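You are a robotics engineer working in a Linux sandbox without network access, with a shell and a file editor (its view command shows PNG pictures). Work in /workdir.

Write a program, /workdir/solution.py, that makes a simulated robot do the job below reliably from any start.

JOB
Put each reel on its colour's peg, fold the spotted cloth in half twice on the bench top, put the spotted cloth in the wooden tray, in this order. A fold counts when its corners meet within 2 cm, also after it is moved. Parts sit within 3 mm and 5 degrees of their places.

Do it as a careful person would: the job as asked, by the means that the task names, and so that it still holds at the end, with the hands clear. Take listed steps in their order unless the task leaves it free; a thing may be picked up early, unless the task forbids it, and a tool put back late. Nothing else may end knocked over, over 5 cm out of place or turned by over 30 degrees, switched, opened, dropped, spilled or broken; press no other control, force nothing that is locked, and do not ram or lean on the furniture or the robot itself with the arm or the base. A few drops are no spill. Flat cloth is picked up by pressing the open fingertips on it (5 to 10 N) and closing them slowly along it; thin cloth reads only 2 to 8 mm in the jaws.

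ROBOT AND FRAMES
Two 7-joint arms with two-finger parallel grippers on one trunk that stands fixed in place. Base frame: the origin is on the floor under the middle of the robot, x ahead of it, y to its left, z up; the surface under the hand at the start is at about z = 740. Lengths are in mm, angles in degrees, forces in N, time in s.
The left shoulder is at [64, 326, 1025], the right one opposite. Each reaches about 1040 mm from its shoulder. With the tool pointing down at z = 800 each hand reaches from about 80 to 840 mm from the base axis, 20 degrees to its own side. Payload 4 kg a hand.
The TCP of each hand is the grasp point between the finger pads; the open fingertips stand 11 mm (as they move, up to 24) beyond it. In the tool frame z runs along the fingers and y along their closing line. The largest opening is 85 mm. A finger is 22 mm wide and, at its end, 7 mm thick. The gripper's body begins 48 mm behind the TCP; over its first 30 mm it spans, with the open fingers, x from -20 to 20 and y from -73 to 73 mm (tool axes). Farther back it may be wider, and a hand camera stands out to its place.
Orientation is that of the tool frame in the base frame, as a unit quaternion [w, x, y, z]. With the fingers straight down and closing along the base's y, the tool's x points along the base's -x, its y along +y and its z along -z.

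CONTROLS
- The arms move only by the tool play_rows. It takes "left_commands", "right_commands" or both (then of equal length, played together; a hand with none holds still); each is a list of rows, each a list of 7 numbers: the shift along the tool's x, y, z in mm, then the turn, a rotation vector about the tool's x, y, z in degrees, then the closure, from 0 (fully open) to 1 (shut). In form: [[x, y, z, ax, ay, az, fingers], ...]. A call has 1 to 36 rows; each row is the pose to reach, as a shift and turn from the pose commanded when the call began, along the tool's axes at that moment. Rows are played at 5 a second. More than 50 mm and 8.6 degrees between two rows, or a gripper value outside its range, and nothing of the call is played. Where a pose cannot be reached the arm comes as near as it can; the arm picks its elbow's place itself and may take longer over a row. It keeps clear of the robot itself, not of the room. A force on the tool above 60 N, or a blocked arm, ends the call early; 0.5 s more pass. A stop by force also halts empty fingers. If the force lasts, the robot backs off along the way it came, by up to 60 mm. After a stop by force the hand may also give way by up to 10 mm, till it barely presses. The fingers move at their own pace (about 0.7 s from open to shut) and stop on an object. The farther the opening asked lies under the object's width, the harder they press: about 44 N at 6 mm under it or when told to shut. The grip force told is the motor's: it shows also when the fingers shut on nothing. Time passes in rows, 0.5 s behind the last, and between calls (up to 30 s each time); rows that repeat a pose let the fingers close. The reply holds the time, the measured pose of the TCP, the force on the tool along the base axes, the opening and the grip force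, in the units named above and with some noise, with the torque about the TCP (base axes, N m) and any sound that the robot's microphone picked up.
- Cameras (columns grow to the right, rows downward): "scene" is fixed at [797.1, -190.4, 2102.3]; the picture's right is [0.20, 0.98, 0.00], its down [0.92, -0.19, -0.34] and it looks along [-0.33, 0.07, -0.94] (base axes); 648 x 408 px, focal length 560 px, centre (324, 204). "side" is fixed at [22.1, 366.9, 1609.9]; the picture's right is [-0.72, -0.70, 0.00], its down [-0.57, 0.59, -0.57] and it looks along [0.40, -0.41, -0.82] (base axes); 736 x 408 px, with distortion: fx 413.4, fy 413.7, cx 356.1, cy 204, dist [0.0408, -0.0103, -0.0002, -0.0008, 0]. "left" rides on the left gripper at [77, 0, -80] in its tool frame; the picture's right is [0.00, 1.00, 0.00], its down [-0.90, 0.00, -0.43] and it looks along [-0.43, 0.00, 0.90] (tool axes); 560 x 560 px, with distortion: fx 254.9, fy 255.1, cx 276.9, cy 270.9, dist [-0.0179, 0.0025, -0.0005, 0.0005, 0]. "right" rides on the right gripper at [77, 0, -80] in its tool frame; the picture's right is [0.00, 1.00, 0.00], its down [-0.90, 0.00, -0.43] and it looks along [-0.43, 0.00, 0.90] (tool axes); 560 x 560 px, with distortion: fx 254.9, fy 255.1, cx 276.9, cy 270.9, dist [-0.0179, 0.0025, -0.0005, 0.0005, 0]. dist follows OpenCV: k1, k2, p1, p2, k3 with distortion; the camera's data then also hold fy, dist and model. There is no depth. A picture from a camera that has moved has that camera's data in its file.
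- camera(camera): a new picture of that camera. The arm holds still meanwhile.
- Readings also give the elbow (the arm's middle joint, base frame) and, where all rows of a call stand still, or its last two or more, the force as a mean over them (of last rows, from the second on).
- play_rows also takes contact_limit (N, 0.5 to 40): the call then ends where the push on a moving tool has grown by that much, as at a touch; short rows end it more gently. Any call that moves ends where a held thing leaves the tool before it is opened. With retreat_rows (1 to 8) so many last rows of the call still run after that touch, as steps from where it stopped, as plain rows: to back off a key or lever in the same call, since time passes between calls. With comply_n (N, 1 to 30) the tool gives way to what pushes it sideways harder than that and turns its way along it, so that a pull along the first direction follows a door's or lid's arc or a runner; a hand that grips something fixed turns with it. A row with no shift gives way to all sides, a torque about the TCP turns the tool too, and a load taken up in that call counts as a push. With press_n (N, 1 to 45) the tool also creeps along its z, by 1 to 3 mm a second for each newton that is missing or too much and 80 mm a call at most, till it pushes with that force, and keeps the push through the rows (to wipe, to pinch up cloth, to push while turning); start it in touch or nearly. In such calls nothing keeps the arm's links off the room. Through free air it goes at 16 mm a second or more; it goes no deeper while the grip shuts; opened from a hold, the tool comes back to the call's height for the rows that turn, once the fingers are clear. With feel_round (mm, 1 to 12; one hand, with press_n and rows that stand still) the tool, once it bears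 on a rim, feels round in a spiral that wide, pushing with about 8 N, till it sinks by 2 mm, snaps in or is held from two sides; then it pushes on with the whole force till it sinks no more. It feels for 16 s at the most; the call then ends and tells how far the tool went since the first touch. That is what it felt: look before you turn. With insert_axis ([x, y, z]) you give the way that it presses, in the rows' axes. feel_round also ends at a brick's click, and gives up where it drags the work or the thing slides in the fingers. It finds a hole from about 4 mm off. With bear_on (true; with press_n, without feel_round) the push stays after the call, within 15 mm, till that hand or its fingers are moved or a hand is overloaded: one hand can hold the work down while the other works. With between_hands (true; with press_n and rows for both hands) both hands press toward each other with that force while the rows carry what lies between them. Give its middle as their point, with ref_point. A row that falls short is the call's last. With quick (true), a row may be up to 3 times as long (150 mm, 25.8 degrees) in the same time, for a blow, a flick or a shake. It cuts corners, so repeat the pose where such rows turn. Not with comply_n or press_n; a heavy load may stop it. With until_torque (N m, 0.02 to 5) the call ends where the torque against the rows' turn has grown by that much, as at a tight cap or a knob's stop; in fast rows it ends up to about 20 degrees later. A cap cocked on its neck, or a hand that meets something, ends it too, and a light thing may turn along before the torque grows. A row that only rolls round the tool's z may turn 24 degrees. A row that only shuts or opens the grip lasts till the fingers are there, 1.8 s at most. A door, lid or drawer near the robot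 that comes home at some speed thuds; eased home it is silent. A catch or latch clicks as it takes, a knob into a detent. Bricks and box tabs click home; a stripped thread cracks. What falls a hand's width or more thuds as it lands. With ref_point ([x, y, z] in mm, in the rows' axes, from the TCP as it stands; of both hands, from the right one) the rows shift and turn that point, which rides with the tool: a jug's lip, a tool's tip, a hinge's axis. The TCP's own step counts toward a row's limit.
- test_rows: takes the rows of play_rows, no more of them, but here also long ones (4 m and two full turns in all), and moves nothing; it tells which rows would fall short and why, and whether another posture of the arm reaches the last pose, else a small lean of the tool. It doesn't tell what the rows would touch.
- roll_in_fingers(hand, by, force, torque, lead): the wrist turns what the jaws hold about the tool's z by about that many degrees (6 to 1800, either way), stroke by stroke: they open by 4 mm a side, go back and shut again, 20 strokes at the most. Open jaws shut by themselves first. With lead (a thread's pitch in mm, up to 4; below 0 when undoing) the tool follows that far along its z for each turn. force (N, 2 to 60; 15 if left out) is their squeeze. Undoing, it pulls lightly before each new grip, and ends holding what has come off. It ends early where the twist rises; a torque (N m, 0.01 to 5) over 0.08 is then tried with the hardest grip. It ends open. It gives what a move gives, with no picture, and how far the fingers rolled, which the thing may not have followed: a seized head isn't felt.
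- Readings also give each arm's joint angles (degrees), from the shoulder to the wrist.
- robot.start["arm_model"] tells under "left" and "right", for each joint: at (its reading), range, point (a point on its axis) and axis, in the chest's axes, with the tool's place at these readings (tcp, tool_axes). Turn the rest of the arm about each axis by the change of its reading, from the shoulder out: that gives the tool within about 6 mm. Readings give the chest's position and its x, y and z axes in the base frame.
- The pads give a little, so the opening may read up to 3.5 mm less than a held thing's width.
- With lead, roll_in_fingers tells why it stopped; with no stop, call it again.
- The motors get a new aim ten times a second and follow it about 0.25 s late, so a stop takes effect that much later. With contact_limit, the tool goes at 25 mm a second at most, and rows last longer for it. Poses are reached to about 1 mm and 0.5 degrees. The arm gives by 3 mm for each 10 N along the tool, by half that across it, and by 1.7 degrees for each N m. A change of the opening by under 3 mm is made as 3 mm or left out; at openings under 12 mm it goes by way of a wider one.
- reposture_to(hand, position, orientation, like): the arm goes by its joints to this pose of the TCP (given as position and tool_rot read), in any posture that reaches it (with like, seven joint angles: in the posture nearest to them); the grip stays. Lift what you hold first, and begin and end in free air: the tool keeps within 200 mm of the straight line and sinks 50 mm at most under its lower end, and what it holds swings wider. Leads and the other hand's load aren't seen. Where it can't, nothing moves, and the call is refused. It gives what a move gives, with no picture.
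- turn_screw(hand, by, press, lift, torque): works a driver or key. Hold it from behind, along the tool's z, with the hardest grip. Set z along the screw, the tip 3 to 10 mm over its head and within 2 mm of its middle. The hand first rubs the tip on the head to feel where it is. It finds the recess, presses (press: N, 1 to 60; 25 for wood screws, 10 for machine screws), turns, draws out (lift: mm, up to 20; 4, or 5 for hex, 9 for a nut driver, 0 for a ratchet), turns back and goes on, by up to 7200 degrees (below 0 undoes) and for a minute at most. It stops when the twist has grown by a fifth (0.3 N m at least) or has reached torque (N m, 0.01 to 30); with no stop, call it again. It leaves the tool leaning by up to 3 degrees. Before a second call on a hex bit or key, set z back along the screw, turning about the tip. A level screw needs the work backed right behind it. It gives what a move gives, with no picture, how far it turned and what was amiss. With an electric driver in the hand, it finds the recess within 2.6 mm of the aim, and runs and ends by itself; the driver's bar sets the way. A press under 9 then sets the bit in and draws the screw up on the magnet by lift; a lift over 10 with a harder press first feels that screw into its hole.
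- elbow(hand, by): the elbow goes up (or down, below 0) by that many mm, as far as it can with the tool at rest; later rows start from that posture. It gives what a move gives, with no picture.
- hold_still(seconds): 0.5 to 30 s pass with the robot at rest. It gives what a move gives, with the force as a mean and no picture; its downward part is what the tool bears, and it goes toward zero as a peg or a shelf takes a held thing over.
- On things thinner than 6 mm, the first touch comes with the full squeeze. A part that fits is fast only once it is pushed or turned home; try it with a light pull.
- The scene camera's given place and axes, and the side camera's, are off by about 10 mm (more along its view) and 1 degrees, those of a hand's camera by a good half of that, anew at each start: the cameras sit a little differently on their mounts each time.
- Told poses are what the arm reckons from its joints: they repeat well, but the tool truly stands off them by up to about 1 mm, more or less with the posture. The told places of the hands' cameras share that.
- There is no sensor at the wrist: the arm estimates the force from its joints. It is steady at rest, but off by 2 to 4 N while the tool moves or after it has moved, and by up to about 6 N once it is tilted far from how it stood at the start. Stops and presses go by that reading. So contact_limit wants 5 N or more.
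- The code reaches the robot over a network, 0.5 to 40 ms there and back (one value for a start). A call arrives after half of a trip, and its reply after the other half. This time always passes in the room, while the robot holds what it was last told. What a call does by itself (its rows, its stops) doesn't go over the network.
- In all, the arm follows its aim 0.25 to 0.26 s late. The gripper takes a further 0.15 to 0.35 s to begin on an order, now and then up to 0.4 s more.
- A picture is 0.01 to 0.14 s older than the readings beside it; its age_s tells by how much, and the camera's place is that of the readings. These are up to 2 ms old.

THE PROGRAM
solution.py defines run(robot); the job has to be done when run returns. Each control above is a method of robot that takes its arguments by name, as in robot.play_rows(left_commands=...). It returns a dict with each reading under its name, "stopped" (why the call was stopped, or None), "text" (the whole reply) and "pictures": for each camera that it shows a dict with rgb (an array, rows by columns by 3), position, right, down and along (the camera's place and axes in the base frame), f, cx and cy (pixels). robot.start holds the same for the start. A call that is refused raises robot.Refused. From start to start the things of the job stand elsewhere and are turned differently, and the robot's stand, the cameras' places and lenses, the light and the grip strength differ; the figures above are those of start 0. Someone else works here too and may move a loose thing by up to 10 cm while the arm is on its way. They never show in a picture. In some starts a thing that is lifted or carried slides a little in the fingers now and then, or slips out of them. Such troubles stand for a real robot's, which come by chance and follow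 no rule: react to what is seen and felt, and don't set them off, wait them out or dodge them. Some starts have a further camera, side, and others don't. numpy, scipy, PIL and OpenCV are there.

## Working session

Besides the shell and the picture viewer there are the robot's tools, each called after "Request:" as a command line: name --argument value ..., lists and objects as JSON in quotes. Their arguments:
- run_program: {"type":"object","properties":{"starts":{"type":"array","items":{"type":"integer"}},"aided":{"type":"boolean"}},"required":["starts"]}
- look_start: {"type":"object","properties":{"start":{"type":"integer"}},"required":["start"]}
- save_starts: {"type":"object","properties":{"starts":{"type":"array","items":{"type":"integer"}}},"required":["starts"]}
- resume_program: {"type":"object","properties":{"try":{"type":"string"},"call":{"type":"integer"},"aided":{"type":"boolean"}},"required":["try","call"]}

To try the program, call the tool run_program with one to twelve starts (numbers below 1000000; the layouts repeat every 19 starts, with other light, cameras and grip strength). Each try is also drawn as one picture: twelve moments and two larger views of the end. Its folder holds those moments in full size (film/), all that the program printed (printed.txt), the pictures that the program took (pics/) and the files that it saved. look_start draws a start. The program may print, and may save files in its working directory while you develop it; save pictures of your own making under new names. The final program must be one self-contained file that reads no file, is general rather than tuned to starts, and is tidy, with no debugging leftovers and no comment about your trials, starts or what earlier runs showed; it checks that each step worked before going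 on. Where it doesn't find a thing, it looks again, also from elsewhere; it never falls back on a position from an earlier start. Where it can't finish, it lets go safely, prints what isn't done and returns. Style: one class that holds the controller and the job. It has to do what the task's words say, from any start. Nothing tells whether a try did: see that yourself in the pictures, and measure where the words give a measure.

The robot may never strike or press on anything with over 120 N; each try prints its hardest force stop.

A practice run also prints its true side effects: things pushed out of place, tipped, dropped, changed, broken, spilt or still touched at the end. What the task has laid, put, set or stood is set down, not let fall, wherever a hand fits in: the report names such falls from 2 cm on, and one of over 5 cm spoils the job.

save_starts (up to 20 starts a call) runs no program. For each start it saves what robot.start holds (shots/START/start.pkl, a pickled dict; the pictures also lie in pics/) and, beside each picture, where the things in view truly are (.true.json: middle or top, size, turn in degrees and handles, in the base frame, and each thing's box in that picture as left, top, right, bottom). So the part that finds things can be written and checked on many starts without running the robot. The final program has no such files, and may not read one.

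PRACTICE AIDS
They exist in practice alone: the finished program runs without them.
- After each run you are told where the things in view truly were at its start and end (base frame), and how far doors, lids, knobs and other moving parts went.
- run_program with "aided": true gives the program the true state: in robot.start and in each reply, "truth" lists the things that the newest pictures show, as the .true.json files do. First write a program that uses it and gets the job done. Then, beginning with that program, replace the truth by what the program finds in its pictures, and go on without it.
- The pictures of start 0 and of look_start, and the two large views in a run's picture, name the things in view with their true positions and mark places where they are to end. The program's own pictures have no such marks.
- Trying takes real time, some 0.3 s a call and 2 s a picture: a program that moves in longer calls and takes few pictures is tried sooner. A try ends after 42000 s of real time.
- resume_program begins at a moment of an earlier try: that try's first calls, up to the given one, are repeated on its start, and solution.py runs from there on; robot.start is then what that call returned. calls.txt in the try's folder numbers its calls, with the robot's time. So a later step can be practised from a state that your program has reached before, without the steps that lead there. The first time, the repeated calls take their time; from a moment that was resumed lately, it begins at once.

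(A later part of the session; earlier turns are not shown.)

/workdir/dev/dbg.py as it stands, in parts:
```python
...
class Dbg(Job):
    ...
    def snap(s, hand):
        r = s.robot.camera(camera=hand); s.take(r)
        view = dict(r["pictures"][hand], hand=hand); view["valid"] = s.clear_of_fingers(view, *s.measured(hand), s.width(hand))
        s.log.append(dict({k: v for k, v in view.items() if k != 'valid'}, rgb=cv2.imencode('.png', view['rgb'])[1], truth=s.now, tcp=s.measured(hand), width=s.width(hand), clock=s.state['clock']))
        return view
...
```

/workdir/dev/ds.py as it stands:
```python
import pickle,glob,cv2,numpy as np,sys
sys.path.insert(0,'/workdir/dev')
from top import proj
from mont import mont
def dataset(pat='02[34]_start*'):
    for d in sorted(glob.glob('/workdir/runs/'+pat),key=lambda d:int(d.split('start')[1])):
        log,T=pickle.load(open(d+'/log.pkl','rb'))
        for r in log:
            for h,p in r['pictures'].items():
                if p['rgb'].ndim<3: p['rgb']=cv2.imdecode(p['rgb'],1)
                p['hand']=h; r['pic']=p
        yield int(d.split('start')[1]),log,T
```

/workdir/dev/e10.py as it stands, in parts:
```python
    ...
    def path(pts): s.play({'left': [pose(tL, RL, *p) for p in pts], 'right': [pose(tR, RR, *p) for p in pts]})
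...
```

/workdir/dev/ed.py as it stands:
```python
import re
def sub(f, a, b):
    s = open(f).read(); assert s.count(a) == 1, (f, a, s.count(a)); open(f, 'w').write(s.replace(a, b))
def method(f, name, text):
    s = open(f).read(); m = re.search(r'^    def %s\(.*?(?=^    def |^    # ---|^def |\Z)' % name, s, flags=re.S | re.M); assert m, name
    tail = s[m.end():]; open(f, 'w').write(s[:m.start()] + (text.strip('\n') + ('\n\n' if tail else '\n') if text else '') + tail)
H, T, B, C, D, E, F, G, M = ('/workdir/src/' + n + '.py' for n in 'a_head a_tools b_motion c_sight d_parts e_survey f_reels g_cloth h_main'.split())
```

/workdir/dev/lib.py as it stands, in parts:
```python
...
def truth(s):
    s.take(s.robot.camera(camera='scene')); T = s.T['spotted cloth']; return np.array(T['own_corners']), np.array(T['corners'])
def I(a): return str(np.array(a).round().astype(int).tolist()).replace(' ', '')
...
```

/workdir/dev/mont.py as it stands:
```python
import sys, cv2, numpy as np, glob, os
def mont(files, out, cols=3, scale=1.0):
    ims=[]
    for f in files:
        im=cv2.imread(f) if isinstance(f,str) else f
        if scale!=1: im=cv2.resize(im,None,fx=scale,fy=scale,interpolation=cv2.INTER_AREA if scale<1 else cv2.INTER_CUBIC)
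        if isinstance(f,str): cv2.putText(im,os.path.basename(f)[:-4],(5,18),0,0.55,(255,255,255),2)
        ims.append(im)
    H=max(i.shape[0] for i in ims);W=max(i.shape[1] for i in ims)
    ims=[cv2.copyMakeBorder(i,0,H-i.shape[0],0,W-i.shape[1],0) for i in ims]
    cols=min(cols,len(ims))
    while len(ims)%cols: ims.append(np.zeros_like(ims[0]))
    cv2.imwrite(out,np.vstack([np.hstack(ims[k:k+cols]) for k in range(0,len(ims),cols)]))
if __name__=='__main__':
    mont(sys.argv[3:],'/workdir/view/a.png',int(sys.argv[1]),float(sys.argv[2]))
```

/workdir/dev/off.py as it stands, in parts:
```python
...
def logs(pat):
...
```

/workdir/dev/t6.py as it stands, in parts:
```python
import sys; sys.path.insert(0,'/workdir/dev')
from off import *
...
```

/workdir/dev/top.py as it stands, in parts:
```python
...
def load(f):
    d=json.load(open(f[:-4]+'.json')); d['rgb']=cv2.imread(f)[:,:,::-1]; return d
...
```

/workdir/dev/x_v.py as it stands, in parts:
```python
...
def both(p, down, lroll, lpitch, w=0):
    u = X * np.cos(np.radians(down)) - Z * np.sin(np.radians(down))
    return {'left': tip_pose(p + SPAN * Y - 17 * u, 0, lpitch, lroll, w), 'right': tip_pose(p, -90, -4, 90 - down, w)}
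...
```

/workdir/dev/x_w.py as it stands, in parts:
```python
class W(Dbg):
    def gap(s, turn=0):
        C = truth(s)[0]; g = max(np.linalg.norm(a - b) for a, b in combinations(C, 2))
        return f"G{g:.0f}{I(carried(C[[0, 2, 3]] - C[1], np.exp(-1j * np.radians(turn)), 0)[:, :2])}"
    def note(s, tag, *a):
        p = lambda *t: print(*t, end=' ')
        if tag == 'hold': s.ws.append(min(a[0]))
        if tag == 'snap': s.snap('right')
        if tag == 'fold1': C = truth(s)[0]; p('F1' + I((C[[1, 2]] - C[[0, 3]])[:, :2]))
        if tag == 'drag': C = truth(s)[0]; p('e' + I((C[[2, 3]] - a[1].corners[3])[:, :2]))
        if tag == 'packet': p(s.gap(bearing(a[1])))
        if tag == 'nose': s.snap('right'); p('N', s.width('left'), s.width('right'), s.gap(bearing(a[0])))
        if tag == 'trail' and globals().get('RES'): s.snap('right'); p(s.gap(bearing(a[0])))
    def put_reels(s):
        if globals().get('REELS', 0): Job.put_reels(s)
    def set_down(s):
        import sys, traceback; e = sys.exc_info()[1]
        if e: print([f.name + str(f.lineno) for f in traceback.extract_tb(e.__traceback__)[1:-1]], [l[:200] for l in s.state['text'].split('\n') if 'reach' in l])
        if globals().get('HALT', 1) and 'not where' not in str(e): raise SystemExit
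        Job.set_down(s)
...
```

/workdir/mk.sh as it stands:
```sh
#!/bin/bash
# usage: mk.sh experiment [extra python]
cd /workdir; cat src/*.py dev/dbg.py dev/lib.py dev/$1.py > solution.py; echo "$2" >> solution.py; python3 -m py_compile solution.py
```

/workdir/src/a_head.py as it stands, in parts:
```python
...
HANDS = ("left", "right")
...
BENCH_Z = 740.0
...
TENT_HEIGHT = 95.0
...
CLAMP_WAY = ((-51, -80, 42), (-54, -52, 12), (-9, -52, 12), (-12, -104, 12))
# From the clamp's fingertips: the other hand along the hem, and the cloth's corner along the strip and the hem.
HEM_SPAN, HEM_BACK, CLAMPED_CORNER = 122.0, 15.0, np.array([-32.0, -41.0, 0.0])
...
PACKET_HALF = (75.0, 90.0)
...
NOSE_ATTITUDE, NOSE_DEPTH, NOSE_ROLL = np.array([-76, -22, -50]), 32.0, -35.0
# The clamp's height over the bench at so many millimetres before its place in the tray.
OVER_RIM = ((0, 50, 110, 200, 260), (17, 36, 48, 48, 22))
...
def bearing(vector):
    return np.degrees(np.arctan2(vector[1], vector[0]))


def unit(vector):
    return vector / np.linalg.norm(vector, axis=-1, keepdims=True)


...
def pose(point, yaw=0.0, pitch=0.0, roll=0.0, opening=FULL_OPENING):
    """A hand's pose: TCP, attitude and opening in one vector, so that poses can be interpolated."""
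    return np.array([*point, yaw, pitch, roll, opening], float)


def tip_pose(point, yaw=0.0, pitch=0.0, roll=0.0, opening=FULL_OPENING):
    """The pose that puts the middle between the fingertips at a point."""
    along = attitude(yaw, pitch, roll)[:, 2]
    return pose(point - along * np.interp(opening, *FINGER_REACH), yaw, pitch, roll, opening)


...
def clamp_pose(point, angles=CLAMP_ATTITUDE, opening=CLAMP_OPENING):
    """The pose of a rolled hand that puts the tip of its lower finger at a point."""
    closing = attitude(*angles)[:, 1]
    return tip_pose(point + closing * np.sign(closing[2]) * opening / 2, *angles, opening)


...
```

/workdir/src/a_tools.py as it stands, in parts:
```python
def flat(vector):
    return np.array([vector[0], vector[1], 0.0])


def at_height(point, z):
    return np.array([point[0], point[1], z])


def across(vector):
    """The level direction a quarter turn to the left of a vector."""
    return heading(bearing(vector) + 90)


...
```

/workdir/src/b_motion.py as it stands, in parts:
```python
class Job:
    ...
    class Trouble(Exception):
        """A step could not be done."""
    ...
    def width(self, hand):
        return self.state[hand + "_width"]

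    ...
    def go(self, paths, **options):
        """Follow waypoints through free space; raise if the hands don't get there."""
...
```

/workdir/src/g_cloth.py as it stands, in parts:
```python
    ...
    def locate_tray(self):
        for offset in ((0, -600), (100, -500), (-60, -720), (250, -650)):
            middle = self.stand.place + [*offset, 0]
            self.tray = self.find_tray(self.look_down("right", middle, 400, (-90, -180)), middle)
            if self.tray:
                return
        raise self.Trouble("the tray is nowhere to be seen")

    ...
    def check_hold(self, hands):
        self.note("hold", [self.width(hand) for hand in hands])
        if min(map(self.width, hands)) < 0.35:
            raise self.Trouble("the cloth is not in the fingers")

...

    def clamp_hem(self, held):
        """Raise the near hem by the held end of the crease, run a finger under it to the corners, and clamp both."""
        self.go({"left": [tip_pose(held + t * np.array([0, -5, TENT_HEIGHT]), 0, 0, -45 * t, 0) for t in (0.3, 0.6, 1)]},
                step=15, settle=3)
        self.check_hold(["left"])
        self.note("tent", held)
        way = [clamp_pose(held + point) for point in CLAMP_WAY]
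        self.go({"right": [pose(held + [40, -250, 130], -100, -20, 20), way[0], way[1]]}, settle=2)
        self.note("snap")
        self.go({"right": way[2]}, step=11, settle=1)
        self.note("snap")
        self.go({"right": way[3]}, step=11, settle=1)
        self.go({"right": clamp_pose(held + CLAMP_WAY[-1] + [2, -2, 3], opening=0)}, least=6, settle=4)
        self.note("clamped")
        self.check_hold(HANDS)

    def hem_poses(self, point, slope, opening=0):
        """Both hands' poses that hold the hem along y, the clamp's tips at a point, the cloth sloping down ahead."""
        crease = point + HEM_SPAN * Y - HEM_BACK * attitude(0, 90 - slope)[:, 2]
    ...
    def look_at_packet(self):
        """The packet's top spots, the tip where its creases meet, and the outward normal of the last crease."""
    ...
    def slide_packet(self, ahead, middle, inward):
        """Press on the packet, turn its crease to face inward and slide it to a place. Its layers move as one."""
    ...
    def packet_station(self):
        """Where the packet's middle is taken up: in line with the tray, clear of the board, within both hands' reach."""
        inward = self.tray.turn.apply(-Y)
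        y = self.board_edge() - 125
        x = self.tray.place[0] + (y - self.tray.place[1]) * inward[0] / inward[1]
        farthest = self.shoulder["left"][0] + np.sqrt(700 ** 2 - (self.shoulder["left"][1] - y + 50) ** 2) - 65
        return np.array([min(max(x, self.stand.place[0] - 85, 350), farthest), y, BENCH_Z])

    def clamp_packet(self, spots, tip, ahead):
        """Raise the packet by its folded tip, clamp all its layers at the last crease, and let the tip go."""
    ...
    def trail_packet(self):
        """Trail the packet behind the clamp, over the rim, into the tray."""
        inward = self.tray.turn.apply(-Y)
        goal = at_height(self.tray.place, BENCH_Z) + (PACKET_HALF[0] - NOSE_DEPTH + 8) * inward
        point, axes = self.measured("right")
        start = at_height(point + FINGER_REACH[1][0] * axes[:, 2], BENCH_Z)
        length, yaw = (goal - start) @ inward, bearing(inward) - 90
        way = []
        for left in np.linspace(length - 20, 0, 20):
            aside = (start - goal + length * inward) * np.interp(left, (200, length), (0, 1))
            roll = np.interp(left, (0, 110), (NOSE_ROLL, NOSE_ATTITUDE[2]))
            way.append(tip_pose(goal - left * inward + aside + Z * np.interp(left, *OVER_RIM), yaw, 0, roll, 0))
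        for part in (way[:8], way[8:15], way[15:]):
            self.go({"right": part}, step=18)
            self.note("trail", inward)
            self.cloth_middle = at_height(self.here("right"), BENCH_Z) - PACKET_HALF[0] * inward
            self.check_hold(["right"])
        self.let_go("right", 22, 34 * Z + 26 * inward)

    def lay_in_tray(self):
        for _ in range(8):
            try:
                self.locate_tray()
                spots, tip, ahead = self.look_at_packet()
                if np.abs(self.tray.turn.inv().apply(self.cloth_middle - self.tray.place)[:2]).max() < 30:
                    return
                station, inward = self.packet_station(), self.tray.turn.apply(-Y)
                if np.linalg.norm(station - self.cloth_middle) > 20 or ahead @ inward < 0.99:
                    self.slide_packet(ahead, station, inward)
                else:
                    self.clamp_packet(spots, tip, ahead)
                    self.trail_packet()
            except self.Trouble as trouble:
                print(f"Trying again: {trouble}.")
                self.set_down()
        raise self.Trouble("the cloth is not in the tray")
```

View /workdir/view/a.png

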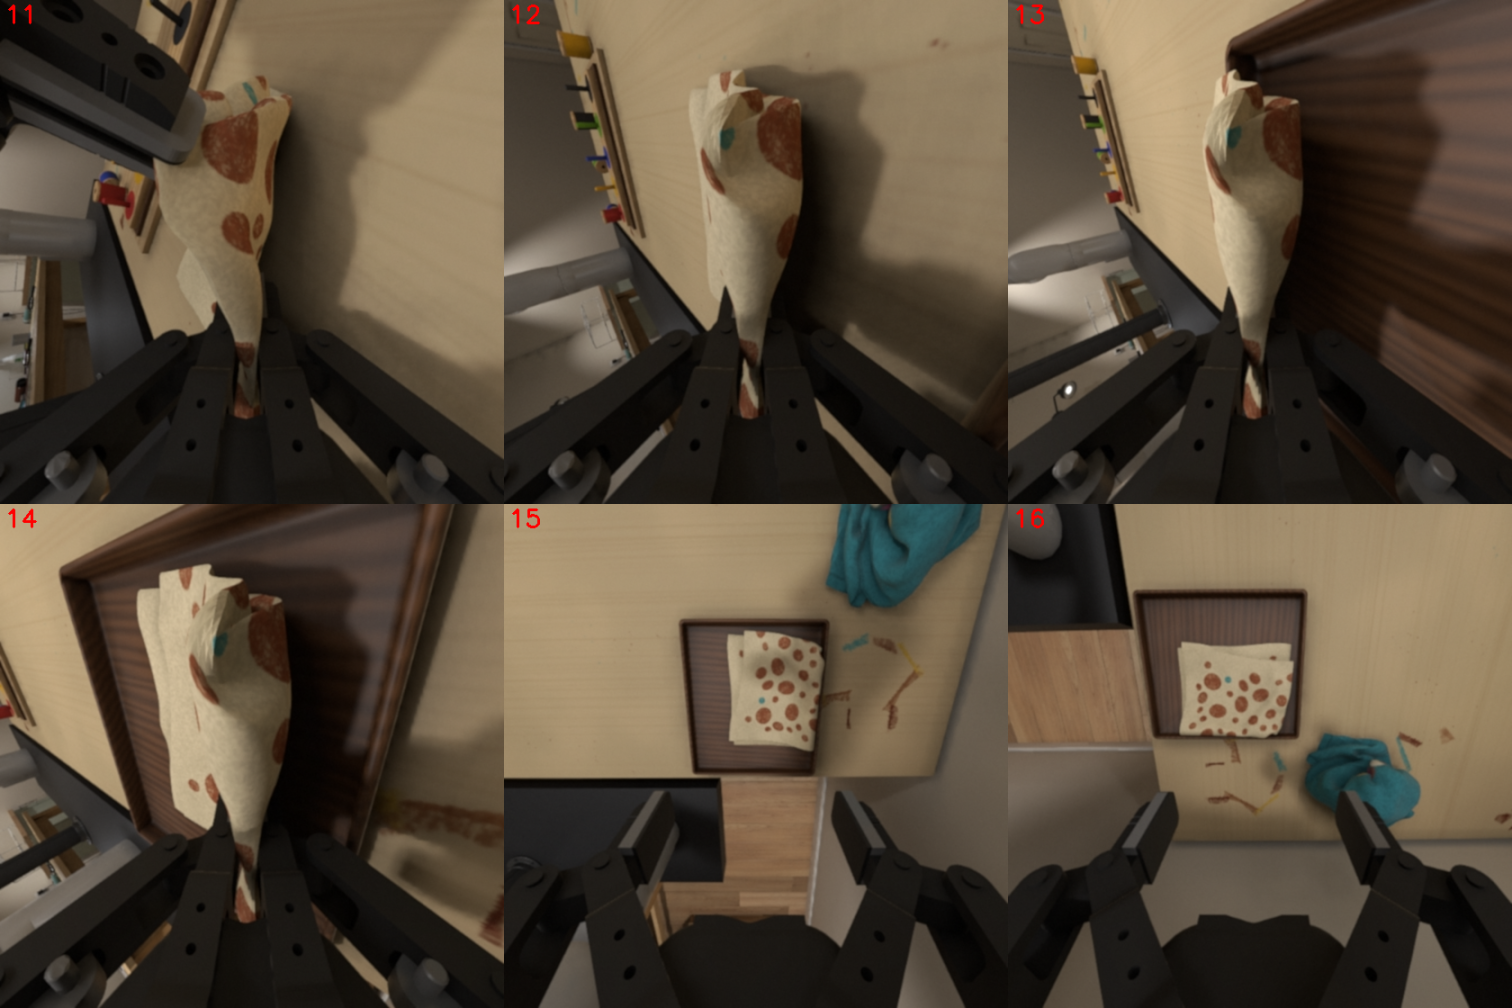

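```bash
cd /workdir; cat > /tmp/e.py <<'E'
import sys; sys.path.insert(0,'/workdir/dev')
from ed import *
sub(G,'''        goal = at_height(self.tray.place, BENCH_Z) + (PACKET_HALF[0] - NOSE_DEPTH + 8) * inward
''','''        goal = at_height(self.tray.place, BENCH_Z) + NOSE_IN_TRAY @ np.array([inward, across(inward)])
''')
sub(H,'''# The clamp's height over''','''# The clamp's place from the tray's middle, inward and to the left of that.
NOSE_IN_TRAY = (20.0, -12.0)
# The clamp's height over''')
method(G,'lay_in_tray','''
    def lay_in_tray(self):
        for _ in range(8):
            try:
                self.locate_tray()
                spots, tip, ahead = self.look_at_packet()
                local = self.tray.turn.inv().apply(at_height(self.cloth_middle, 0) - self.tray.place)[:2]
                self.note("local", local)
                if np.all(np.abs(local) < 60):
                    return
                station, inward = self.packet_station(), self.tray.turn.apply(-Y)
                if np.linalg.norm(station - self.cloth_middle) > 20 or ahead @ inward < 0.99:
                    self.slide_packet(ahead, station, inward)
                else:
                    self.clamp_packet(spots, tip, ahead)
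                    self.trail_packet()
            except self.Trouble as trouble:
                print(f"Trying again: {trouble}.")
                self.set_down()
        raise self.Trouble("the cloth is not in the tray")
''')
method(G,'clamp_hem','''
    def clamp_hem(self, held):
        """Raise the near hem by the held end of the crease, run a finger under it to the corners, and clamp both."""
        self.go({"left": [tip_pose(held + t * np.array([0, -5, TENT_HEIGHT]), 0, 0, -45 * t, 0) for t in (0.3, 0.6, 1)]},
                step=15, settle=3)
        self.check_hold(["left"])
        self.go({"right": pose(held + [10, -250, 130], -100, -7, 10)}, settle=2)
        shift = self.tent_corner(held) - held - TENT_CORNER
        points = [held + point + shift * share for point, share in zip(CLAMP_WAY, (0.5, 0.5, 0.5, 1))]
        way = [clamp_pose(point) for point in points]
        self.go({"right": way[:2]}, settle=2)
        self.go({"right": way[2]}, step=11, settle=1)
        self.note("snap")
        self.go({"right": way[3]}, step=11, settle=1)
        self.go({"right": clamp_pose(points[3] + [2, -2, 3], opening=0)}, least=6, settle=4)
        self.note("clamped")
        self.check_hold(HANDS)
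''')
sub(H,'''# From the clamp's fingertips: the other''','''TENT_CORNER = np.array([-29.0, -115.0, 0.0])
# From the clamp's fingertips: the other''')
E
python3 /tmp/e.py
python3 - <<'E'
s=open('/workdir/dev/x_w.py').read()
s=s.replace("    def put_reels(s):","""    def tent_corner(s, held):
        s.snap('right'); s.log[-1]['tag'] = 'tent'; s.log[-1]['held'] = held; C = truth(s)[0]; print('T' + I(C[:2] - held), end=' '); return at_height(C[0], 740)
    def put_reels(s):""")
s=s.replace("        if tag == 'nose': s.snap('right'); p('N', s.width('left'), s.width('right'), s.gap(bearing(a[0])))","        if tag == 'nose': s.snap('right'); p('N', s.width('left'), s.width('right'))\n        if tag == 'clamped': s.snap('right'); s.log[-1]['tag'] = tag\n        if tag == 'hang': s.snap('right'); s.log[-1]['tag'] = tag; s.snap('left'); s.log[-1]['tag'] = tag\n        if tag == 'laid': s.snap('right'); s.log[-1]['tag'] = tag; s.snap('left'); s.log[-1]['tag'] = tag\n        if tag == 'local' and abs(a[0][1]) < 150: p('L' + I(a[0]))")
open('/workdir/dev/x_w.py','w').write(s)
E
./mk.sh x_w
```

```text
(no output)
```

Request:
run_program --starts '[0,1,2,3,6,7,8,9,15,18]' --aided true

```text
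start 0: the program ran to its end; ended at 137 s after 81 calls; force stops 0; side effects: cover cloth is still touched; picture: runs/083_start0/film.png
truly, at the start (base frame, mm): red waxed thread reel middle [431.0, 271.0, 769.0], turned -25.0 degrees; yellow waxed thread reel middle [553.0, 245.0, 769.0], turned -90.0 degrees; blue waxed thread reel middle [354.0, 322.0, 754.0], turned 174.0 degrees; green waxed thread reel middle [299.0, 238.0, 769.0], turned -101.0 degrees; black waxed thread reel middle [426.0, 216.0, 769.0], turned -104.0 degrees; spotted cloth middle [501.0, -94.0, 741.0], its own corners [[370.0, 112.0, 741.0], [327.0, -248.0, 741.0], [624.0, -292.0, 741.0], [667.0, 68.0, 742.0]], 100% lying open; bench top top [635.0, -155.0, 740.0], turned -90.0 degrees; sewing tray top [391.0, -423.0, 745.0], turned -95.0 degrees; reel board middle [435.0, 200.0, 747.0], turned -90.0 degrees; reel stand middle [435.0, 160.0, 771.0], turned -90.0 degrees; wooden tray middle [391.0, -423.0, 752.0], turned -95.0 degrees
truly, at the end (base frame, mm): red waxed thread reel middle [431.0, 271.0, 769.0], turned -25.0 degrees; yellow waxed thread reel middle [553.0, 245.0, 769.0], turned -90.0 degrees; blue waxed thread reel middle [354.0, 322.0, 754.0], turned 174.0 degrees; green waxed thread reel middle [299.0, 238.0, 769.0], turned -101.0 degrees; black waxed thread reel middle [426.0, 216.0, 769.0], turned -104.0 degrees; spotted cloth middle [522.0, 45.0, 858.0], its own corners [[501.0, -51.0, 990.0], [503.0, -44.0, 987.0], [578.0, -25.0, 743.0], [574.0, -19.0, 741.0]], 17% lying open; bench top top [635.0, -155.0, 740.0], turned -90.0 degrees; sewing tray top [391.0, -423.0, 745.0], turned -95.0 degrees; reel stand middle [435.0, 160.0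, 771.0], turned -90.0 degrees; reel board middle [435.0, 200.0, 747.0], turned -90.0 degrees
F1[[4,3],[3,-6]] T[[-57,-128,1],[-51,-124,3]] Trying again: a move ended early (out of reach).
['fold_again1191', 'carry_hem1185'] ['right hand out of reach, approached as far as the arm can: row 17 (row 17: joint 7 at its end (1 is at the shoulder); short by 9.0 mm and 1.0 degrees)']
wmin 2.0

start 1: the program ran to its end; ended at 173 s after 106 calls; force stops 0; side effects: none; picture: runs/083_start1/film.png
truly, at the start (base frame, mm): red waxed thread reel middle [313.0, 4.0, 754.0], turned -89.0 degrees; yellow waxed thread reel middle [478.0, 118.0, 769.0], turned -160.0 degrees; blue waxed thread reel middle [329.0, 127.0, 760.0], turned -171.0 degrees; green waxed thread reel middle [423.0, 154.0, 764.0], turned 129.0 degrees; black waxed thread reel middle [534.0, 74.0, 769.0], turned -113.0 degrees; spotted cloth middle [568.0, -244.0, 741.0], its own corners [[479.0, -20.0, 757.0], [368.0, -361.0, 741.0], [650.0, -462.0, 741.0], [761.0, -118.0, 742.0]], 100% lying open; bench top top [685.0, -305.0, 740.0], turned -90.0 degrees; sewing tray top [491.0, -572.0, 745.0], turned -90.0 degrees; reel stand middle [485.0, 10.0, 771.0], turned -90.0 degrees; reel board middle [485.0, 50.0, 747.0], turned -90.0 degrees; wooden tray middle [491.0, -572.0, 752.0], turned -90.0 degrees
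truly, at the end (base frame, mm): red waxed thread reel middle [313.0, 4.0, 754.0], turned -89.0 degrees; yellow waxed thread reel middle [478.0, 118.0, 769.0], turned -160.0 degrees; blue waxed thread reel middle [329.0, 127.0, 760.0], turned -171.0 degrees; green waxed thread reel middle [423.0, 154.0, 764.0], turned 129.0 degrees; black waxed thread reel middle [534.0, 74.0, 769.0], turned -113.0 degrees; spotted cloth middle [584.0, -160.0, 748.0], its own corners [[496.0, -252.0, 742.0], [661.0, -122.0, 765.0], [490.0, -185.0, 741.0], [503.0, -269.0, 742.0]], 29% lying open; bench top top [685.0, -305.0, 740.0], turned -90.0 degrees; sewing tray top [491.0, -572.0, 745.0], turned -90.0 degrees; reel board middle [485.0, 50.0, 747.0], turned -90.0 degrees; reel stand middle [485.0, 11.0, 771.0], turned -90.0 degrees; wooden tray middle [491.0, -572.0, 752.0], turned -90.0 degrees
F1[[-12,39],[-14,-6]] T[[-50,-138,1],[-58,-100,8]] e[[-8,85],[2,3]] Trying again: the cloth's spots are not recognised.
['look_at_packet1231'] []
wmin 1.6

start 2: the program ran to its end; ended at 137 s after 81 calls; force stops 0; side effects: cover cloth is still touched; picture: runs/083_start2/film.png
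truly, at the start (base frame, mm): red waxed thread reel middle [485.0, 145.0, 769.0], turned -90.0 degrees; yellow waxed thread reel middle [603.0, 145.0, 769.0], turned -90.0 degrees; blue waxed thread reel middle [363.0, 168.0, 769.0], turned 83.0 degrees; green waxed thread reel middle [375.0, 111.0, 769.0], turned -101.0 degrees; black waxed thread reel middle [437.0, 156.0, 769.0], turned -53.0 degrees; spotted cloth middle [536.0, -180.0, 741.0], its own corners [[422.0, 33.0, 756.0], [350.0, -319.0, 741.0], [641.0, -385.0, 741.0], [714.0, -32.0, 742.0]], 100% lying open; bench top top [685.0, -255.0, 740.0], turned -90.0 degrees; sewing tray top [494.0, -509.0, 745.0], turned -94.0 degrees; reel stand middle [485.0, 60.0, 771.0], turned -90.0 degrees; reel board middle [485.0, 100.0, 747.0], turned -90.0 degrees; wooden tray middle [494.0, -509.0, 752.0], turned -94.0 degrees
truly, at the end (base frame, mm): red waxed thread reel middle [485.0, 145.0, 769.0], turned -90.0 degrees; yellow waxed thread reel middle [603.0, 145.0, 769.0], turned -90.0 degrees; blue waxed thread reel middle [363.0, 168.0, 769.0], turned 83.0 degrees; green waxed thread reel middle [375.0, 111.0, 769.0], turned -101.0 degrees; black waxed thread reel middle [437.0, 156.0, 769.0], turned -53.0 degrees; spotted cloth middle [569.0, -57.0, 831.0], its own corners [[533.0, -147.0, 954.0], [535.0, -138.0, 950.0], [637.0, -142.0, 743.0], [635.0, -137.0, 741.0]], 23% lying open; bench top top [685.0, -255.0, 740.0], turned -90.0 degrees; sewing tray top [494.0, -509.0, 745.0], turned -94.0 degrees; reel stand middle [485.0, 60.0, 771.0], turned -90.0 degrees; reel board middle [485.0, 100.0, 747.0], turned -90.0 degrees; wooden tray middle [494.0, -509.0, 752.0], turned -94.0 degrees
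F1[[5,2],[4,-4]] T[[-56,-132,1],[-50,-127,3]] Trying again: a move ended early (out of reach).
['fold_again1191', 'carry_hem1185'] ['right hand out of reach, approached as far as the arm can: row 15 (row 15: joint 7 at its end (1 is at the shoulder); short by 13.0 mm and 2.0 degrees)']
wmin 2.5

start 3: the program ran to its end; ended at 135 s after 81 calls; force stops 0; side effects: cover cloth is still touched; picture: runs/083_start3/film.png
truly, at the start (base frame, mm): red waxed thread reel middle [385.0, 145.0, 769.0], turned -90.0 degrees; yellow waxed thread reel middle [543.0, 57.0, 760.0], turned -76.0 degrees; blue waxed thread reel middle [217.0, 138.0, 754.0], turned -93.0 degrees; green waxed thread reel middle [313.0, 200.0, 760.0], turned -44.0 degrees; black waxed thread reel middle [444.0, 145.0, 769.0], turned -90.0 degrees; spotted cloth middle [462.0, -204.0, 741.0], its own corners [[321.0, -5.0, 741.0], [295.0, -366.0, 741.0], [594.0, -396.0, 741.0], [620.0, -35.0, 742.0]], 100% lying open; bench top top [585.0, -255.0, 740.0], turned -90.0 degrees; sewing tray top [384.0, -513.0, 745.0], turned -85.0 degrees; reel stand middle [385.0, 60.0, 771.0], turned -90.0 degrees; reel board middle [385.0, 100.0, 747.0], turned -90.0 degrees; wooden tray middle [384.0, -513.0, 752.0], turned -85.0 degrees
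truly, at the end (base frame, mm): red waxed thread reel middle [385.0, 145.0, 769.0], turned -90.0 degrees; yellow waxed thread reel middle [543.0, 57.0, 760.0], turned -76.0 degrees; blue waxed thread reel middle [217.0, 138.0, 754.0], turned -93.0 degrees; green waxed thread reel middle [313.0, 200.0, 760.0], turned -44.0 degrees; black waxed thread reel middle [444.0, 145.0, 769.0], turned -90.0 degrees; spotted cloth middle [578.0, -64.0, 823.0], its own corners [[534.0, -143.0, 952.0], [537.0, -138.0, 947.0], [674.0, -147.0, 742.0], [666.0, -140.0, 741.0]], 27% lying open; bench top top [585.0, -255.0, 740.0], turned -90.0 degrees; sewing tray top [384.0, -513.0, 745.0], turned -85.0 degrees; reel stand middle [385.0, 60.0, 771.0], turned -90.0 degrees; reel board middle [385.0, 100.0, 747.0], turned -90.0 degrees
F1[[8,1],[8,-6]] T[[-46,-147,1],[-38,-146,3]] Trying again: a move ended early (out of reach).
['fold_again1191', 'carry_hem1185'] ['right hand out of reach, approached as far as the arm can: row 15 (row 15: joint 7 at its end (1 is at the shoulder); short by 12.0 mm and 2.0 degrees)']
wmin 1.5

start 6: the program ran to its end; ended at 138 s after 83 calls; force stops 0; side effects: cover cloth is still touched; picture: runs/083_start6/film.png
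truly, at the start (base frame, mm): red waxed thread reel middle [439.0, 184.0, 769.0], turned -25.0 degrees; yellow waxed thread reel middle [553.0, 145.0, 769.0], turned -90.0 degrees; blue waxed thread reel middle [304.0, 109.0, 769.0], turned 94.0 degrees; green waxed thread reel middle [272.0, 217.0, 754.0], turned 14.0 degrees; black waxed thread reel middle [412.0, 125.0, 769.0], turned 111.0 degrees; spotted cloth middle [511.0, -200.0, 741.0], its own corners [[408.0, 19.0, 752.0], [318.0, -330.0, 741.0], [607.0, -412.0, 741.0], [696.0, -61.0, 742.0]], 100% lying open; bench top top [635.0, -255.0, 740.0], turned -90.0 degrees; sewing tray top [445.0, -515.0, 745.0], turned -90.0 degrees; reel board middle [435.0, 100.0, 747.0], turned -90.0 degrees; reel stand middle [435.0, 60.0, 771.0], turned -90.0 degrees; wooden tray middle [445.0, -515.0, 752.0], turned -90.0 degrees
truly, at the end (base frame, mm): red waxed thread reel middle [439.0, 184.0, 769.0], turned -25.0 degrees; yellow waxed thread reel middle [553.0, 145.0, 769.0], turned -90.0 degrees; blue waxed thread reel middle [304.0, 109.0, 769.0], turned 94.0 degrees; green waxed thread reel middle [272.0, 217.0, 754.0], turned 14.0 degrees; black waxed thread reel middle [412.0, 125.0, 769.0], turned 111.0 degrees; spotted cloth middle [577.0, -64.0, 825.0], its own corners [[535.0, -147.0, 955.0], [536.0, -137.0, 953.0], [666.0, -150.0, 743.0], [663.0, -145.0, 741.0]], 26% lying open; bench top top [635.0, -255.0, 740.0], turned -90.0 degrees; sewing tray top [445.0, -515.0, 745.0], turned -90.0 degrees; reel stand middle [435.0, 60.0, 771.0], turned -90.0 degrees; reel board middle [435.0, 100.0, 747.0], turned -90.0 degrees
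F1[[3,4],[3,-5]] T[[-54,-141,1],[-50,-136,3]] Trying again: a move ended early (out of reach).
['fold_again1191', 'carry_hem1185'] ['right hand out of reach, approached as far as the arm can: row 15 (row 15: joint 7 at its end (1 is at the shoulder); short by 9.0 mm and 1.0 degrees)']
wmin 2.0

start 7: the program ran to its end; ended at 115 s after 72 calls; force stops 0; side effects: none; picture: runs/083_start7/film.png
truly, at the start (base frame, mm): red waxed thread reel middle [440.0, 265.0, 754.0], turned -6.0 degrees; yellow waxed thread reel middle [528.0, 189.0, 769.0], turned -165.0 degrees; blue waxed thread reel middle [279.0, 239.0, 760.0], turned 156.0 degrees; green waxed thread reel middle [380.0, 263.0, 754.0], turned 176.0 degrees; black waxed thread reel middle [426.0, 162.0, 769.0], turned 82.0 degrees; spotted cloth middle [489.0, -204.0, 744.0], its own corners [[398.0, 21.0, 741.0], [292.0, -326.0, 742.0], [571.0, -411.0, 746.0], [681.0, -77.0, 742.0]], 100% lying open; bench top top [635.0, -205.0, 740.0], turned -90.0 degrees; sewing tray top [470.0, -455.0, 745.0], turned -87.0 degrees; reel board middle [435.0, 150.0, 747.0], turned -90.0 degrees; reel stand middle [435.0, 110.0, 771.0], turned -90.0 degrees; wooden tray middle [470.0, -455.0, 752.0], turned -87.0 degrees
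truly, at the end (base frame, mm): red waxed thread reel middle [440.0, 265.0, 754.0], turned -6.0 degrees; yellow waxed thread reel middle [528.0, 189.0, 769.0], turned -165.0 degrees; blue waxed thread reel middle [279.0, 239.0, 760.0], turned 156.0 degrees; green waxed thread reel middle [380.0, 263.0, 754.0], turned 176.0 degrees; black waxed thread reel middle [426.0, 162.0, 769.0], turned 82.0 degrees; spotted cloth middle [609.0, -44.0, 742.0], its own corners [[464.0, -152.0, 741.0], [449.0, -114.0, 742.0], [749.0, -131.0, 743.0], [763.0, -124.0, 741.0]], 54% lying open; bench top top [635.0, -205.0, 740.0], turned -90.0 degrees; sewing tray top [470.0, -455.0, 745.0], turned -87.0 degrees; reel stand middle [435.0, 110.0, 771.0], turned -90.0 degrees; reel board middle [435.0, 150.0, 747.0], turned -90.0 degrees
F1[[-15,36],[-14,-7]] Trying again: the cloth is not in the fingers.
['fold_again1190', 'clamp_hem1164'] []
wmin 0.0

start 8: the program ran to its end; ended at 134 s after 81 calls; force stops 0; side effects: cover cloth is still touched; picture: runs/083_start8/film.png
truly, at the start (base frame, mm): red waxed thread reel middle [442.0, 280.0, 769.0], turned 138.0 degrees; yellow waxed thread reel middle [602.0, 228.0, 754.0], turned -92.0 degrees; blue waxed thread reel middle [255.0, 270.0, 754.0], turned 96.0 degrees; green waxed thread reel middle [343.0, 266.0, 769.0], turned -67.0 degrees; black waxed thread reel middle [520.0, 238.0, 769.0], turned -38.0 degrees; spotted cloth middle [524.0, -117.0, 741.0], its own corners [[456.0, 114.0, 748.0], [314.0, -217.0, 742.0], [590.0, -321.0, 772.0], [728.0, -9.0, 742.0]], 100% lying open; bench top top [635.0, -155.0, 740.0], turned -90.0 degrees; sewing tray top [436.0, -404.0, 745.0],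 turned -102.0 degrees; reel board middle [435.0, 200.0, 747.0], turned -90.0 degrees; reel stand middle [435.0, 160.0, 771.0], turned -90.0 degrees; wooden tray middle [436.0, -404.0, 752.0], turned -102.0 degrees
truly, at the end (base frame, mm): red waxed thread reel middle [442.0, 280.0, 769.0], turned 138.0 degrees; yellow waxed thread reel middle [602.0, 228.0, 754.0], turned -92.0 degrees; blue waxed thread reel middle [255.0, 270.0, 754.0], turned 96.0 degrees; green waxed thread reel middle [343.0, 266.0, 769.0], turned -67.0 degrees; black waxed thread reel middle [520.0, 238.0, 769.0], turned -38.0 degrees; spotted cloth middle [519.0, 41.0, 860.0], its own corners [[501.0, -50.0, 990.0], [493.0, -34.0, 1003.0], [557.0, -54.0, 741.0], [575.0, -18.0, 741.0]], 17% lying open; bench top top [635.0, -155.0, 740.0], turned -90.0 degrees; sewing tray top [436.0, -404.0, 745.0], turned -102.0 degrees; reel stand middle [435.0, 160.0, 771.0], turned -90.0 degrees; reel board middle [435.0, 200.0, 747.0], turned -90.0 degrees
F1[[-15,5],[-15,-39]] T[[-46,-130,1],[-58,-116,3]] Trying again: a move ended early (out of reach).
['fold_again1191', 'carry_hem1185'] ['right hand out of reach, approached as far as the arm can: row 17 (row 17: joint 6, 7 at its end (1 is at the shoulder); short by 8.0 mm and 1.0 degrees)']
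wmin 2.4

start 9: the program ran to its end; ended at 139 s after 81 calls; force stops 0; side effects: cover cloth is still touched; picture: runs/083_start9/film.png
truly, at the start (base frame, mm): red waxed thread reel middle [490.0, 263.0, 769.0], turned 51.0 degrees; yellow waxed thread reel middle [606.0, 226.0, 769.0], turned -14.0 degrees; blue waxed thread reel middle [352.0, 268.0, 769.0], turned 127.0 degrees; green waxed thread reel middle [426.0, 245.0, 769.0], turned -90.0 degrees; black waxed thread reel middle [544.0, 245.0, 769.0], turned -90.0 degrees; spotted cloth middle [543.0, -103.0, 742.0], its own corners [[418.0, 106.0, 741.0], [366.0, -253.0, 741.0], [648.0, -301.0, 753.0], [713.0, 54.0, 742.0]], 100% lying open; bench top top [685.0, -155.0, 740.0], turned -90.0 degrees; sewing tray top [520.0, -401.0, 745.0], turned -80.0 degrees; reel stand middle [485.0, 160.0, 771.0], turned -90.0 degrees; reel board middle [485.0, 200.0, 747.0], turned -90.0 degrees
truly, at the end (base frame, mm): red waxed thread reel middle [490.0, 263.0, 769.0], turned 51.0 degrees; yellow waxed thread reel middle [606.0, 226.0, 769.0], turned -14.0 degrees; blue waxed thread reel middle [352.0, 268.0, 769.0], turned 127.0 degrees; green waxed thread reel middle [426.0, 245.0, 769.0], turned -90.0 degrees; black waxed thread reel middle [544.0, 245.0, 769.0], turned -90.0 degrees; spotted cloth middle [519.0, 44.0, 856.0], its own corners [[500.0, -48.0, 989.0], [503.0, -39.0, 984.0], [559.0, -37.0, 743.0], [554.0, -31.0, 741.0]], 17% lying open; bench top top [685.0, -155.0, 740.0], turned -90.0 degrees; sewing tray top [520.0, -401.0, 745.0], turned -80.0 degrees; reel stand middle [485.0, 160.0, 771.0], turned -90.0 degrees; reel board middle [485.0, 200.0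, 747.0], turned -90.0 degrees
F1[[7,3],[6,-3]] T[[-58,-126,1],[-50,-122,4]] Trying again: a move ended early (out of reach).
['fold_again1191', 'carry_hem1185'] ['right hand out of reach, approached as far as the arm can: row 17 (row 17: joint 6, 7 at its end (1 is at the shoulder); short by 10.0 mm and 1.0 degrees)']
wmin 2.2

start 15: the program ran to its end; ended at 136 s after 82 calls; force stops 0; side effects: cover cloth is still touched; picture: runs/083_start15/film.png
truly, at the start (base frame, mm): red waxed thread reel middle [535.0, 245.0, 769.0], turned -90.0 degrees; yellow waxed thread reel middle [579.0, 317.0, 755.0], turned -11.0 degrees; blue waxed thread reel middle [427.0, 211.0, 769.0], turned -176.0 degrees; green waxed thread reel middle [480.0, 211.0, 769.0], turned 164.0 degrees; black waxed thread reel middle [666.0, 222.0, 769.0], turned -171.0 degrees; spotted cloth middle [588.0, -108.0, 741.0], its own corners [[496.0, 115.0, 751.0], [390.0, -228.0, 741.0], [673.0, -325.0, 741.0], [779.0, 21.0, 742.0]], 100% lying open; bench top top [735.0, -155.0, 740.0], turned -90.0 degrees; sewing tray top [511.0, -425.0, 745.0], turned -93.0 degrees; reel stand middle [535.0, 160.0, 771.0], turned -90.0 degrees; reel board middle [535.0, 200.0, 747.0], turned -90.0 degrees; wooden tray middle [511.0, -425.0, 752.0], turned -93.0 degrees
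truly, at the end (base frame, mm): red waxed thread reel middle [535.0, 245.0, 769.0], turned -90.0 degrees; yellow waxed thread reel middle [579.0, 317.0, 755.0], turned -11.0 degrees; blue waxed thread reel middle [427.0, 211.0, 769.0], turned -176.0 degrees; green waxed thread reel middle [480.0, 211.0, 769.0], turned 164.0 degrees; black waxed thread reel middle [666.0, 222.0, 769.0], turned -171.0 degrees; spotted cloth middle [601.0, 15.0, 757.0], its own corners [[451.0, -66.0, 741.0], [446.0, -22.0, 741.0], [735.0, -71.0, 742.0], [751.0, -62.0, 741.0]], 47% lying open; bench top top [735.0, -155.0, 740.0], turned -90.0 degrees; sewing tray top [511.0, -425.0, 745.0], turned -93.0 degrees; reel stand middle [535.0, 160.0, 771.0], turned -90.0 degrees; reel board middle [535.0, 200.0, 747.0], turned -90.0 degrees; wooden tray middle [511.0, -425.0, 752.0], turned -93.0 degrees
F1[[-15,39],[-16,-8]] T[[-38,-142,1],[-44,-98,1]] Trying again: the cloth is not in the fingers.
['fold_again1190', 'clamp_hem1175'] []
wmin 0.0

start 18: the program ran to its end; ended at 212 s after 128 calls; force stops 0; side effects: none; picture: runs/083_start18/film.png
truly, at the start (base frame, mm): red waxed thread reel middle [535.0, 95.0, 769.0], turned -90.0 degrees; yellow waxed thread reel middle [538.0, 173.0, 754.0], turned -1.0 degrees; blue waxed thread reel middle [379.0, 146.0, 760.0], turned 69.0 degrees; green waxed thread reel middle [647.0, 77.0, 769.0], turned -173.0 degrees; black waxed thread reel middle [459.0, 117.0, 769.0], turned -6.0 degrees; spotted cloth middle [526.0, -290.0, 742.0], its own corners [[465.0, -55.0, 741.0], [313.0, -384.0, 740.0], [586.0, -471.0, 795.0], [733.0, -188.0, 742.0]], 100% lying open; bench top top [735.0, -305.0, 740.0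], turned -90.0 degrees; sewing tray top [497.0, -576.0, 745.0], turned -95.0 degrees; reel stand middle [535.0, 10.0, 771.0], turned -90.0 degrees; reel board middle [535.0, 50.0, 747.0], turned -90.0 degrees; wooden tray middle [497.0, -576.0, 752.0], turned -95.0 degrees
truly, at the end (base frame, mm): red waxed thread reel middle [535.0, 95.0, 769.0], turned -90.0 degrees; yellow waxed thread reel middle [538.0, 173.0, 754.0], turned -1.0 degrees; blue waxed thread reel middle [379.0, 146.0, 760.0], turned 69.0 degrees; green waxed thread reel middle [647.0, 77.0, 769.0], turned -173.0 degrees; black waxed thread reel middle [459.0, 117.0, 769.0], turned -6.0 degrees; spotted cloth middle [448.0, -157.0, 746.0], its own corners [[418.0, -36.0, 741.0], [401.0, -73.0, 754.0], [357.0, -98.0, 741.0], [376.0, -74.0, 742.0]], 31% lying open; bench top top [735.0, -305.0, 740.0], turned -90.0 degrees; sewing tray top [497.0, -576.0, 745.0], turned -95.0 degrees; reel stand middle [535.0, 11.0, 771.0], turned -90.0 degrees; wooden tray middle [497.0, -576.0, 752.0], turned -95.0 degrees; reel board middle [535.0, 50.0, 747.0], turned -90.0 degrees; teal t-shirt middle [729.0, -796.0, 772.0], its own corners (two of the hem, then the upper outer ends) [[642.0, -803.0, 742.0], [714.0, -791.0, 741.0], [775.0, -894.0, 741.0], [670.0, -720.0, 741.0]], the middle of its top edge [816.0, -819.0, 742.0], 21% lying open
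F1[[5,3],[5,-5]] T[[-53,-134,1],[-47,-129,3]] e[[28,-17],[2,1]] G50[[-15,-7],[-9,-39],[-36,-21]] G87[[-39,12],[30,-41],[4,-25]] Trying again: a move ended early (out of reach).
['clamp_packet1267', 'pinch1078'] ['left hand out of reach, approached as far as the arm can: row 18 (row 18: joint 4 at its end (1 is at the shoulder); short by 20.0 mm and 5.0 degrees)']
wmin 2.3
```

```bash
cd /workdir; cat > dev/t7.py <<'E'
import sys; sys.path.insert(0,'/workdir/dev')
from off import *
from mont import mont
pat=sys.argv[1]
for n,s,L in logs(pat):
    tr=pickle.load(open(glob.glob(f'/workdir/runs/{pat[:3]}_start{n}/log.pkl')[0],'rb'))['trace']
    k=[i for i,t in enumerate(tr) if t[0] in('pinch','fold_once') and min(t[1][h][2] for h in HANDS)<12][0]
    tk=tr[k-1]
    v=[v for v in L if v['clock']<tk[3] and 'spotted cloth' in v['truth']][-1]
    C=np.array(v['truth']['spotted cloth']['own_corners'])
    out=[]
    for h,(a,b) in zip(HANDS,((0,1),(3,2))):
        p=tk[1][h][0][:3]; u=unit(flat(C[b]-C[a])); 
        out+=[f"{(p-C[a])@u:.0f}|{(C[b]-p)@u:.0f} in {abs((p-C[a])@across(u)):.0f} w{tr[k][1][h][2]:.1f}/{tr[k+3][1][h][2]:.1f}"]
    c=s.cloth.corners
    print(n,out,C[:,2]-740,[round(np.linalg.norm(c[i]-c[(i+1)%4])) for i in range(4)],[round(np.linalg.norm(C[i]-C[(i+1)%4])) for i in range(4)], (c-C)[:,:2].round().tolist())
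E
python3 dev/t7.py '083*'; python3 dev/t7.py '078*' 2>&1 | tail -5
python3 - <<'E'
import pickle,numpy as np
np.set_printoptions(precision=0,suppress=True,linewidth=200)
for n in (3,18):
    tr=pickle.load(open(f'/workdir/runs/083_start{n}/log.pkl','rb'))['trace']
    k=[i for i,t in enumerate(tr) if t[0]=='clamp_hem'][0]
    for t in tr[k-22:k-19]+tr[k-3:k+9]: print(n,t[0],t[1]['right'][0],np.array(t[1]['right'][1]),t[2])
E
```

```text
0 ['191|172 in 24 w2.0/2.0', '178|185 in 9 w2.4/2.4'] [1. 1. 1. 2.] [363, 301, 363, 301] [363, 300, 363, 300] [[-2.0, 1.0], [-3.0, 1.0], [-2.0, 1.0], [-1.0, 1.0]]
1 ['188|170 in 24 w7.6/1.6', '180|181 in 4 w2.4/2.4'] [17.  1.  1.  2.] [361, 300, 361, 300] [359, 300, 361, 299] [[0.0, 0.0], [-1.0, -2.0], [0.0, -0.0], [1.0, -1.0]]
2 ['188|172 in 25 w5.2/2.5', '182|178 in 6 w2.5/2.5'] [16.  1.  1.  2.] [361, 301, 361, 301] [360, 298, 360, 299] [[-0.0, 2.0], [-1.0, -0.0], [0.0, -3.0], [0.0, -2.0]]
3 ['191|171 in 25 w1.9/1.5', '179|182 in 6 w2.2/2.2'] [1. 1. 1. 2.] [363, 301, 363, 301] [362, 301, 362, 301] [[-0.0, 1.0], [1.0, 0.0], [1.0, -1.0], [-0.0, 0.0]]
6 ['190|171 in 24 w2.0/2.0', '180|182 in 5 w2.8/2.8'] [12.  1.  1.  2.] [360, 300, 360, 300] [361, 300, 362, 299] [[-1.0, 0.0], [1.0, 0.0], [0.0, 1.0], [0.0, -1.0]]
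7 ['193|170 in 23 w1.1/0.7', '181|171 in 3 w2.5/2.5'] [1. 2. 6. 2.] [363, 300, 363, 300] [363, 292, 352, 299] [[-0.0, -1.0], [-1.0, -1.0], [3.0, -14.0], [-0.0, -1.0]]
8 ['179|181 in 24 w2.4/2.4', '161|180 in 3 w2.4/2.4'] [ 8.  2. 32.  2.] [362, 300, 362, 300] [360, 296, 342, 299] [[-1.0, 2.0], [-0.0, 0.0], [7.0, 4.0], [10.0, 25.0]]
9 ['189|174 in 24 w2.2/2.2', '185|176 in 0 w2.2/2.2'] [ 1.  1. 13.  2.] [363, 300, 363, 300] [363, 286, 361, 300] [[1.0, -1.0], [-14.0, 1.0], [-1.0, -3.0], [1.0, -1.0]]
15 ['189|170 in 23 w5.3/2.0', '179|183 in 7 w2.5/2.5'] [11.  1.  1.  2.] [363, 301, 363, 301] [359, 299, 362, 298] [[-2.0, 2.0], [-2.0, -1.0], [1.0, -0.0], [1.0, 0.0]]
18 ['190|172 in 24 w2.3/2.3', '181|137 in 2 w2.3/2.3'] [ 1.  0. 55.  2.] [364, 300, 364, 300] [362, 292, 323, 299] [[-1.0, 2.0], [-1.0, 0.0], [-5.0, -48.0], [-0.0, -0.0]]
Traceback (most recent call last):
  File "/workdir/dev/t7.py", line 6, in <module>
    tr=pickle.load(open(glob.glob(f'/workdir/runs/{pat[:3]}_start{n}/log.pkl')[0],'rb'))['trace']
       ~~~~~~~~~~~~~~~~~~~~~~~~~~~~~~~~~~~~~~~~~~~~~~~~~~~~~~~~~~~~~~~~~~~~~~~~~~~~~~~~~^^^^^^^^^
KeyError: 'trace'
3 look_from [ 400. -622.  990.  -90.   -0.    0.   85.] [-19.  23.  32.  91. -13.  70. 143.] None
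3 look_from [ 400. -622.  990.  -90.   -0.    0.   85.] [-19.  23.  32.  91. -13.  70. 143.] None
3 look_from [ 400. -622.  990.  -90.   -0.    0.   85.] [-19.  23.  32.  91. -13.  70. 143.] None
3 let_go [791. -37. 769.  -0.  11.  28.  16.] [  3.  77. -37.  38.  12.  54. 169.] None
3 let_go [790. -21. 800.  -0.  11.  28.  16.] [  5.  74. -36.  36.  12.  56. 167.] None
3 let_go [770. -27. 881.   0.  11.  28.  16.] [  3.  66. -38.  40.  11.  60. 165.] None
3 clamp_hem [770. -26. 881.   0.  11.  28.  16.] [  3.  66. -38.  40.  11.  60. 165.] None
3 clamp_hem [ 535. -275.  870. -100.   -7.   10.   85.] [  3.  28.  -0. 108.  -8.  33.  82.] None
3 clamp_hem [ 462. -106.  784. -104.  -22.   50.   54.] [ 36.  58. -23. 140. -48. -78.  64.] None
3 clamp_hem [ 508. -106.  783. -104.  -22.   50.   54.] [ 30.  56. -21. 135. -44. -71.  70.] None
3 clamp_hem [ 495. -174.  783. -104.  -22.   50.   54.] [ 23.  58. -18. 145. -33. -80.  63.] None
3 clamp_hem [ 480. -164.  769. -104.  -22.   50.    0.] [ 23.  63. -23. 145. -37. -86.  65.] None
3 carry_hem [ 528. -125.  959.  -90.   10.   32.    0.] [ -8.  56. -89. 107. -92. -92. 175.] out of reach
18 look_from [ 402. -698.  992.  -90.   -0.    0.   85.] [-37.  29.  17.  79.  -8.  73. 144.] None
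18 look_from [ 402. -697.  992.  -90.   -0.    0.   85.] [-37.  29.  17.  79.  -8.  73. 144.] None
18 look_from [ 402. -697.  992.  -90.   -0.    0.   85.] [-37.  29.  17.  79.  -8.  73. 144.] None
18 let_go [834. -86. 769.  -0.  18.  28.  16.] [ -2.  78. -39.  37.  14.  49. 176.] None
18 let_go [832. -70. 799.   0.  18.  28.  16.] [  0.  76. -39.  35.  14.  52. 173.] None
18 let_go [811. -75. 881.   0.  18.  28.  16.] [ -2.  67. -40.  41.  13.  55. 170.] None
18 clamp_hem [812. -76. 881.   0.  18.  28.  16.] [ -2.  67. -40.  41.  13.  55. 170.] None
18 clamp_hem [ 581. -324.  870. -100.   -7.   10.   85.] [-6. 33. -5. 99. -5. 38. 85.] None
18 clamp_hem [ 504. -149.  784. -104.  -22.   50.   54.] [ 32.  55. -10. 141. -34. -71.  59.] None
18 clamp_hem [ 550. -149.  783. -104.  -22.   50.   54.] [ 28.  54.  -8. 135. -31. -64.  64.] None
18 clamp_hem [ 534. -210.  783. -104.  -22.   50.   54.] [ 20.  55.  -5. 143. -20. -71.  60.] None
18 clamp_hem [ 518. -202.  769. -104.  -22.   50.    0.] [ 23.  59.  -6. 144. -21. -76.  58.] None
18 carry_hem [ 580. -175. 1053.  -90.   10.   20.    0.] [ 71.  44.  88.  84. -39.  71. 104.] None
18 carry_hem [ 442. -259. 1053.  -90.   10.   20.    0.] [ 97.  33. 112. 111. -29.  62. 114.] None
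18 carry_hem [ 682. -261.  892.  -90.   10.   20.    0.] [ 47.  54.  68.  85. -52.  53. 118.] None
```

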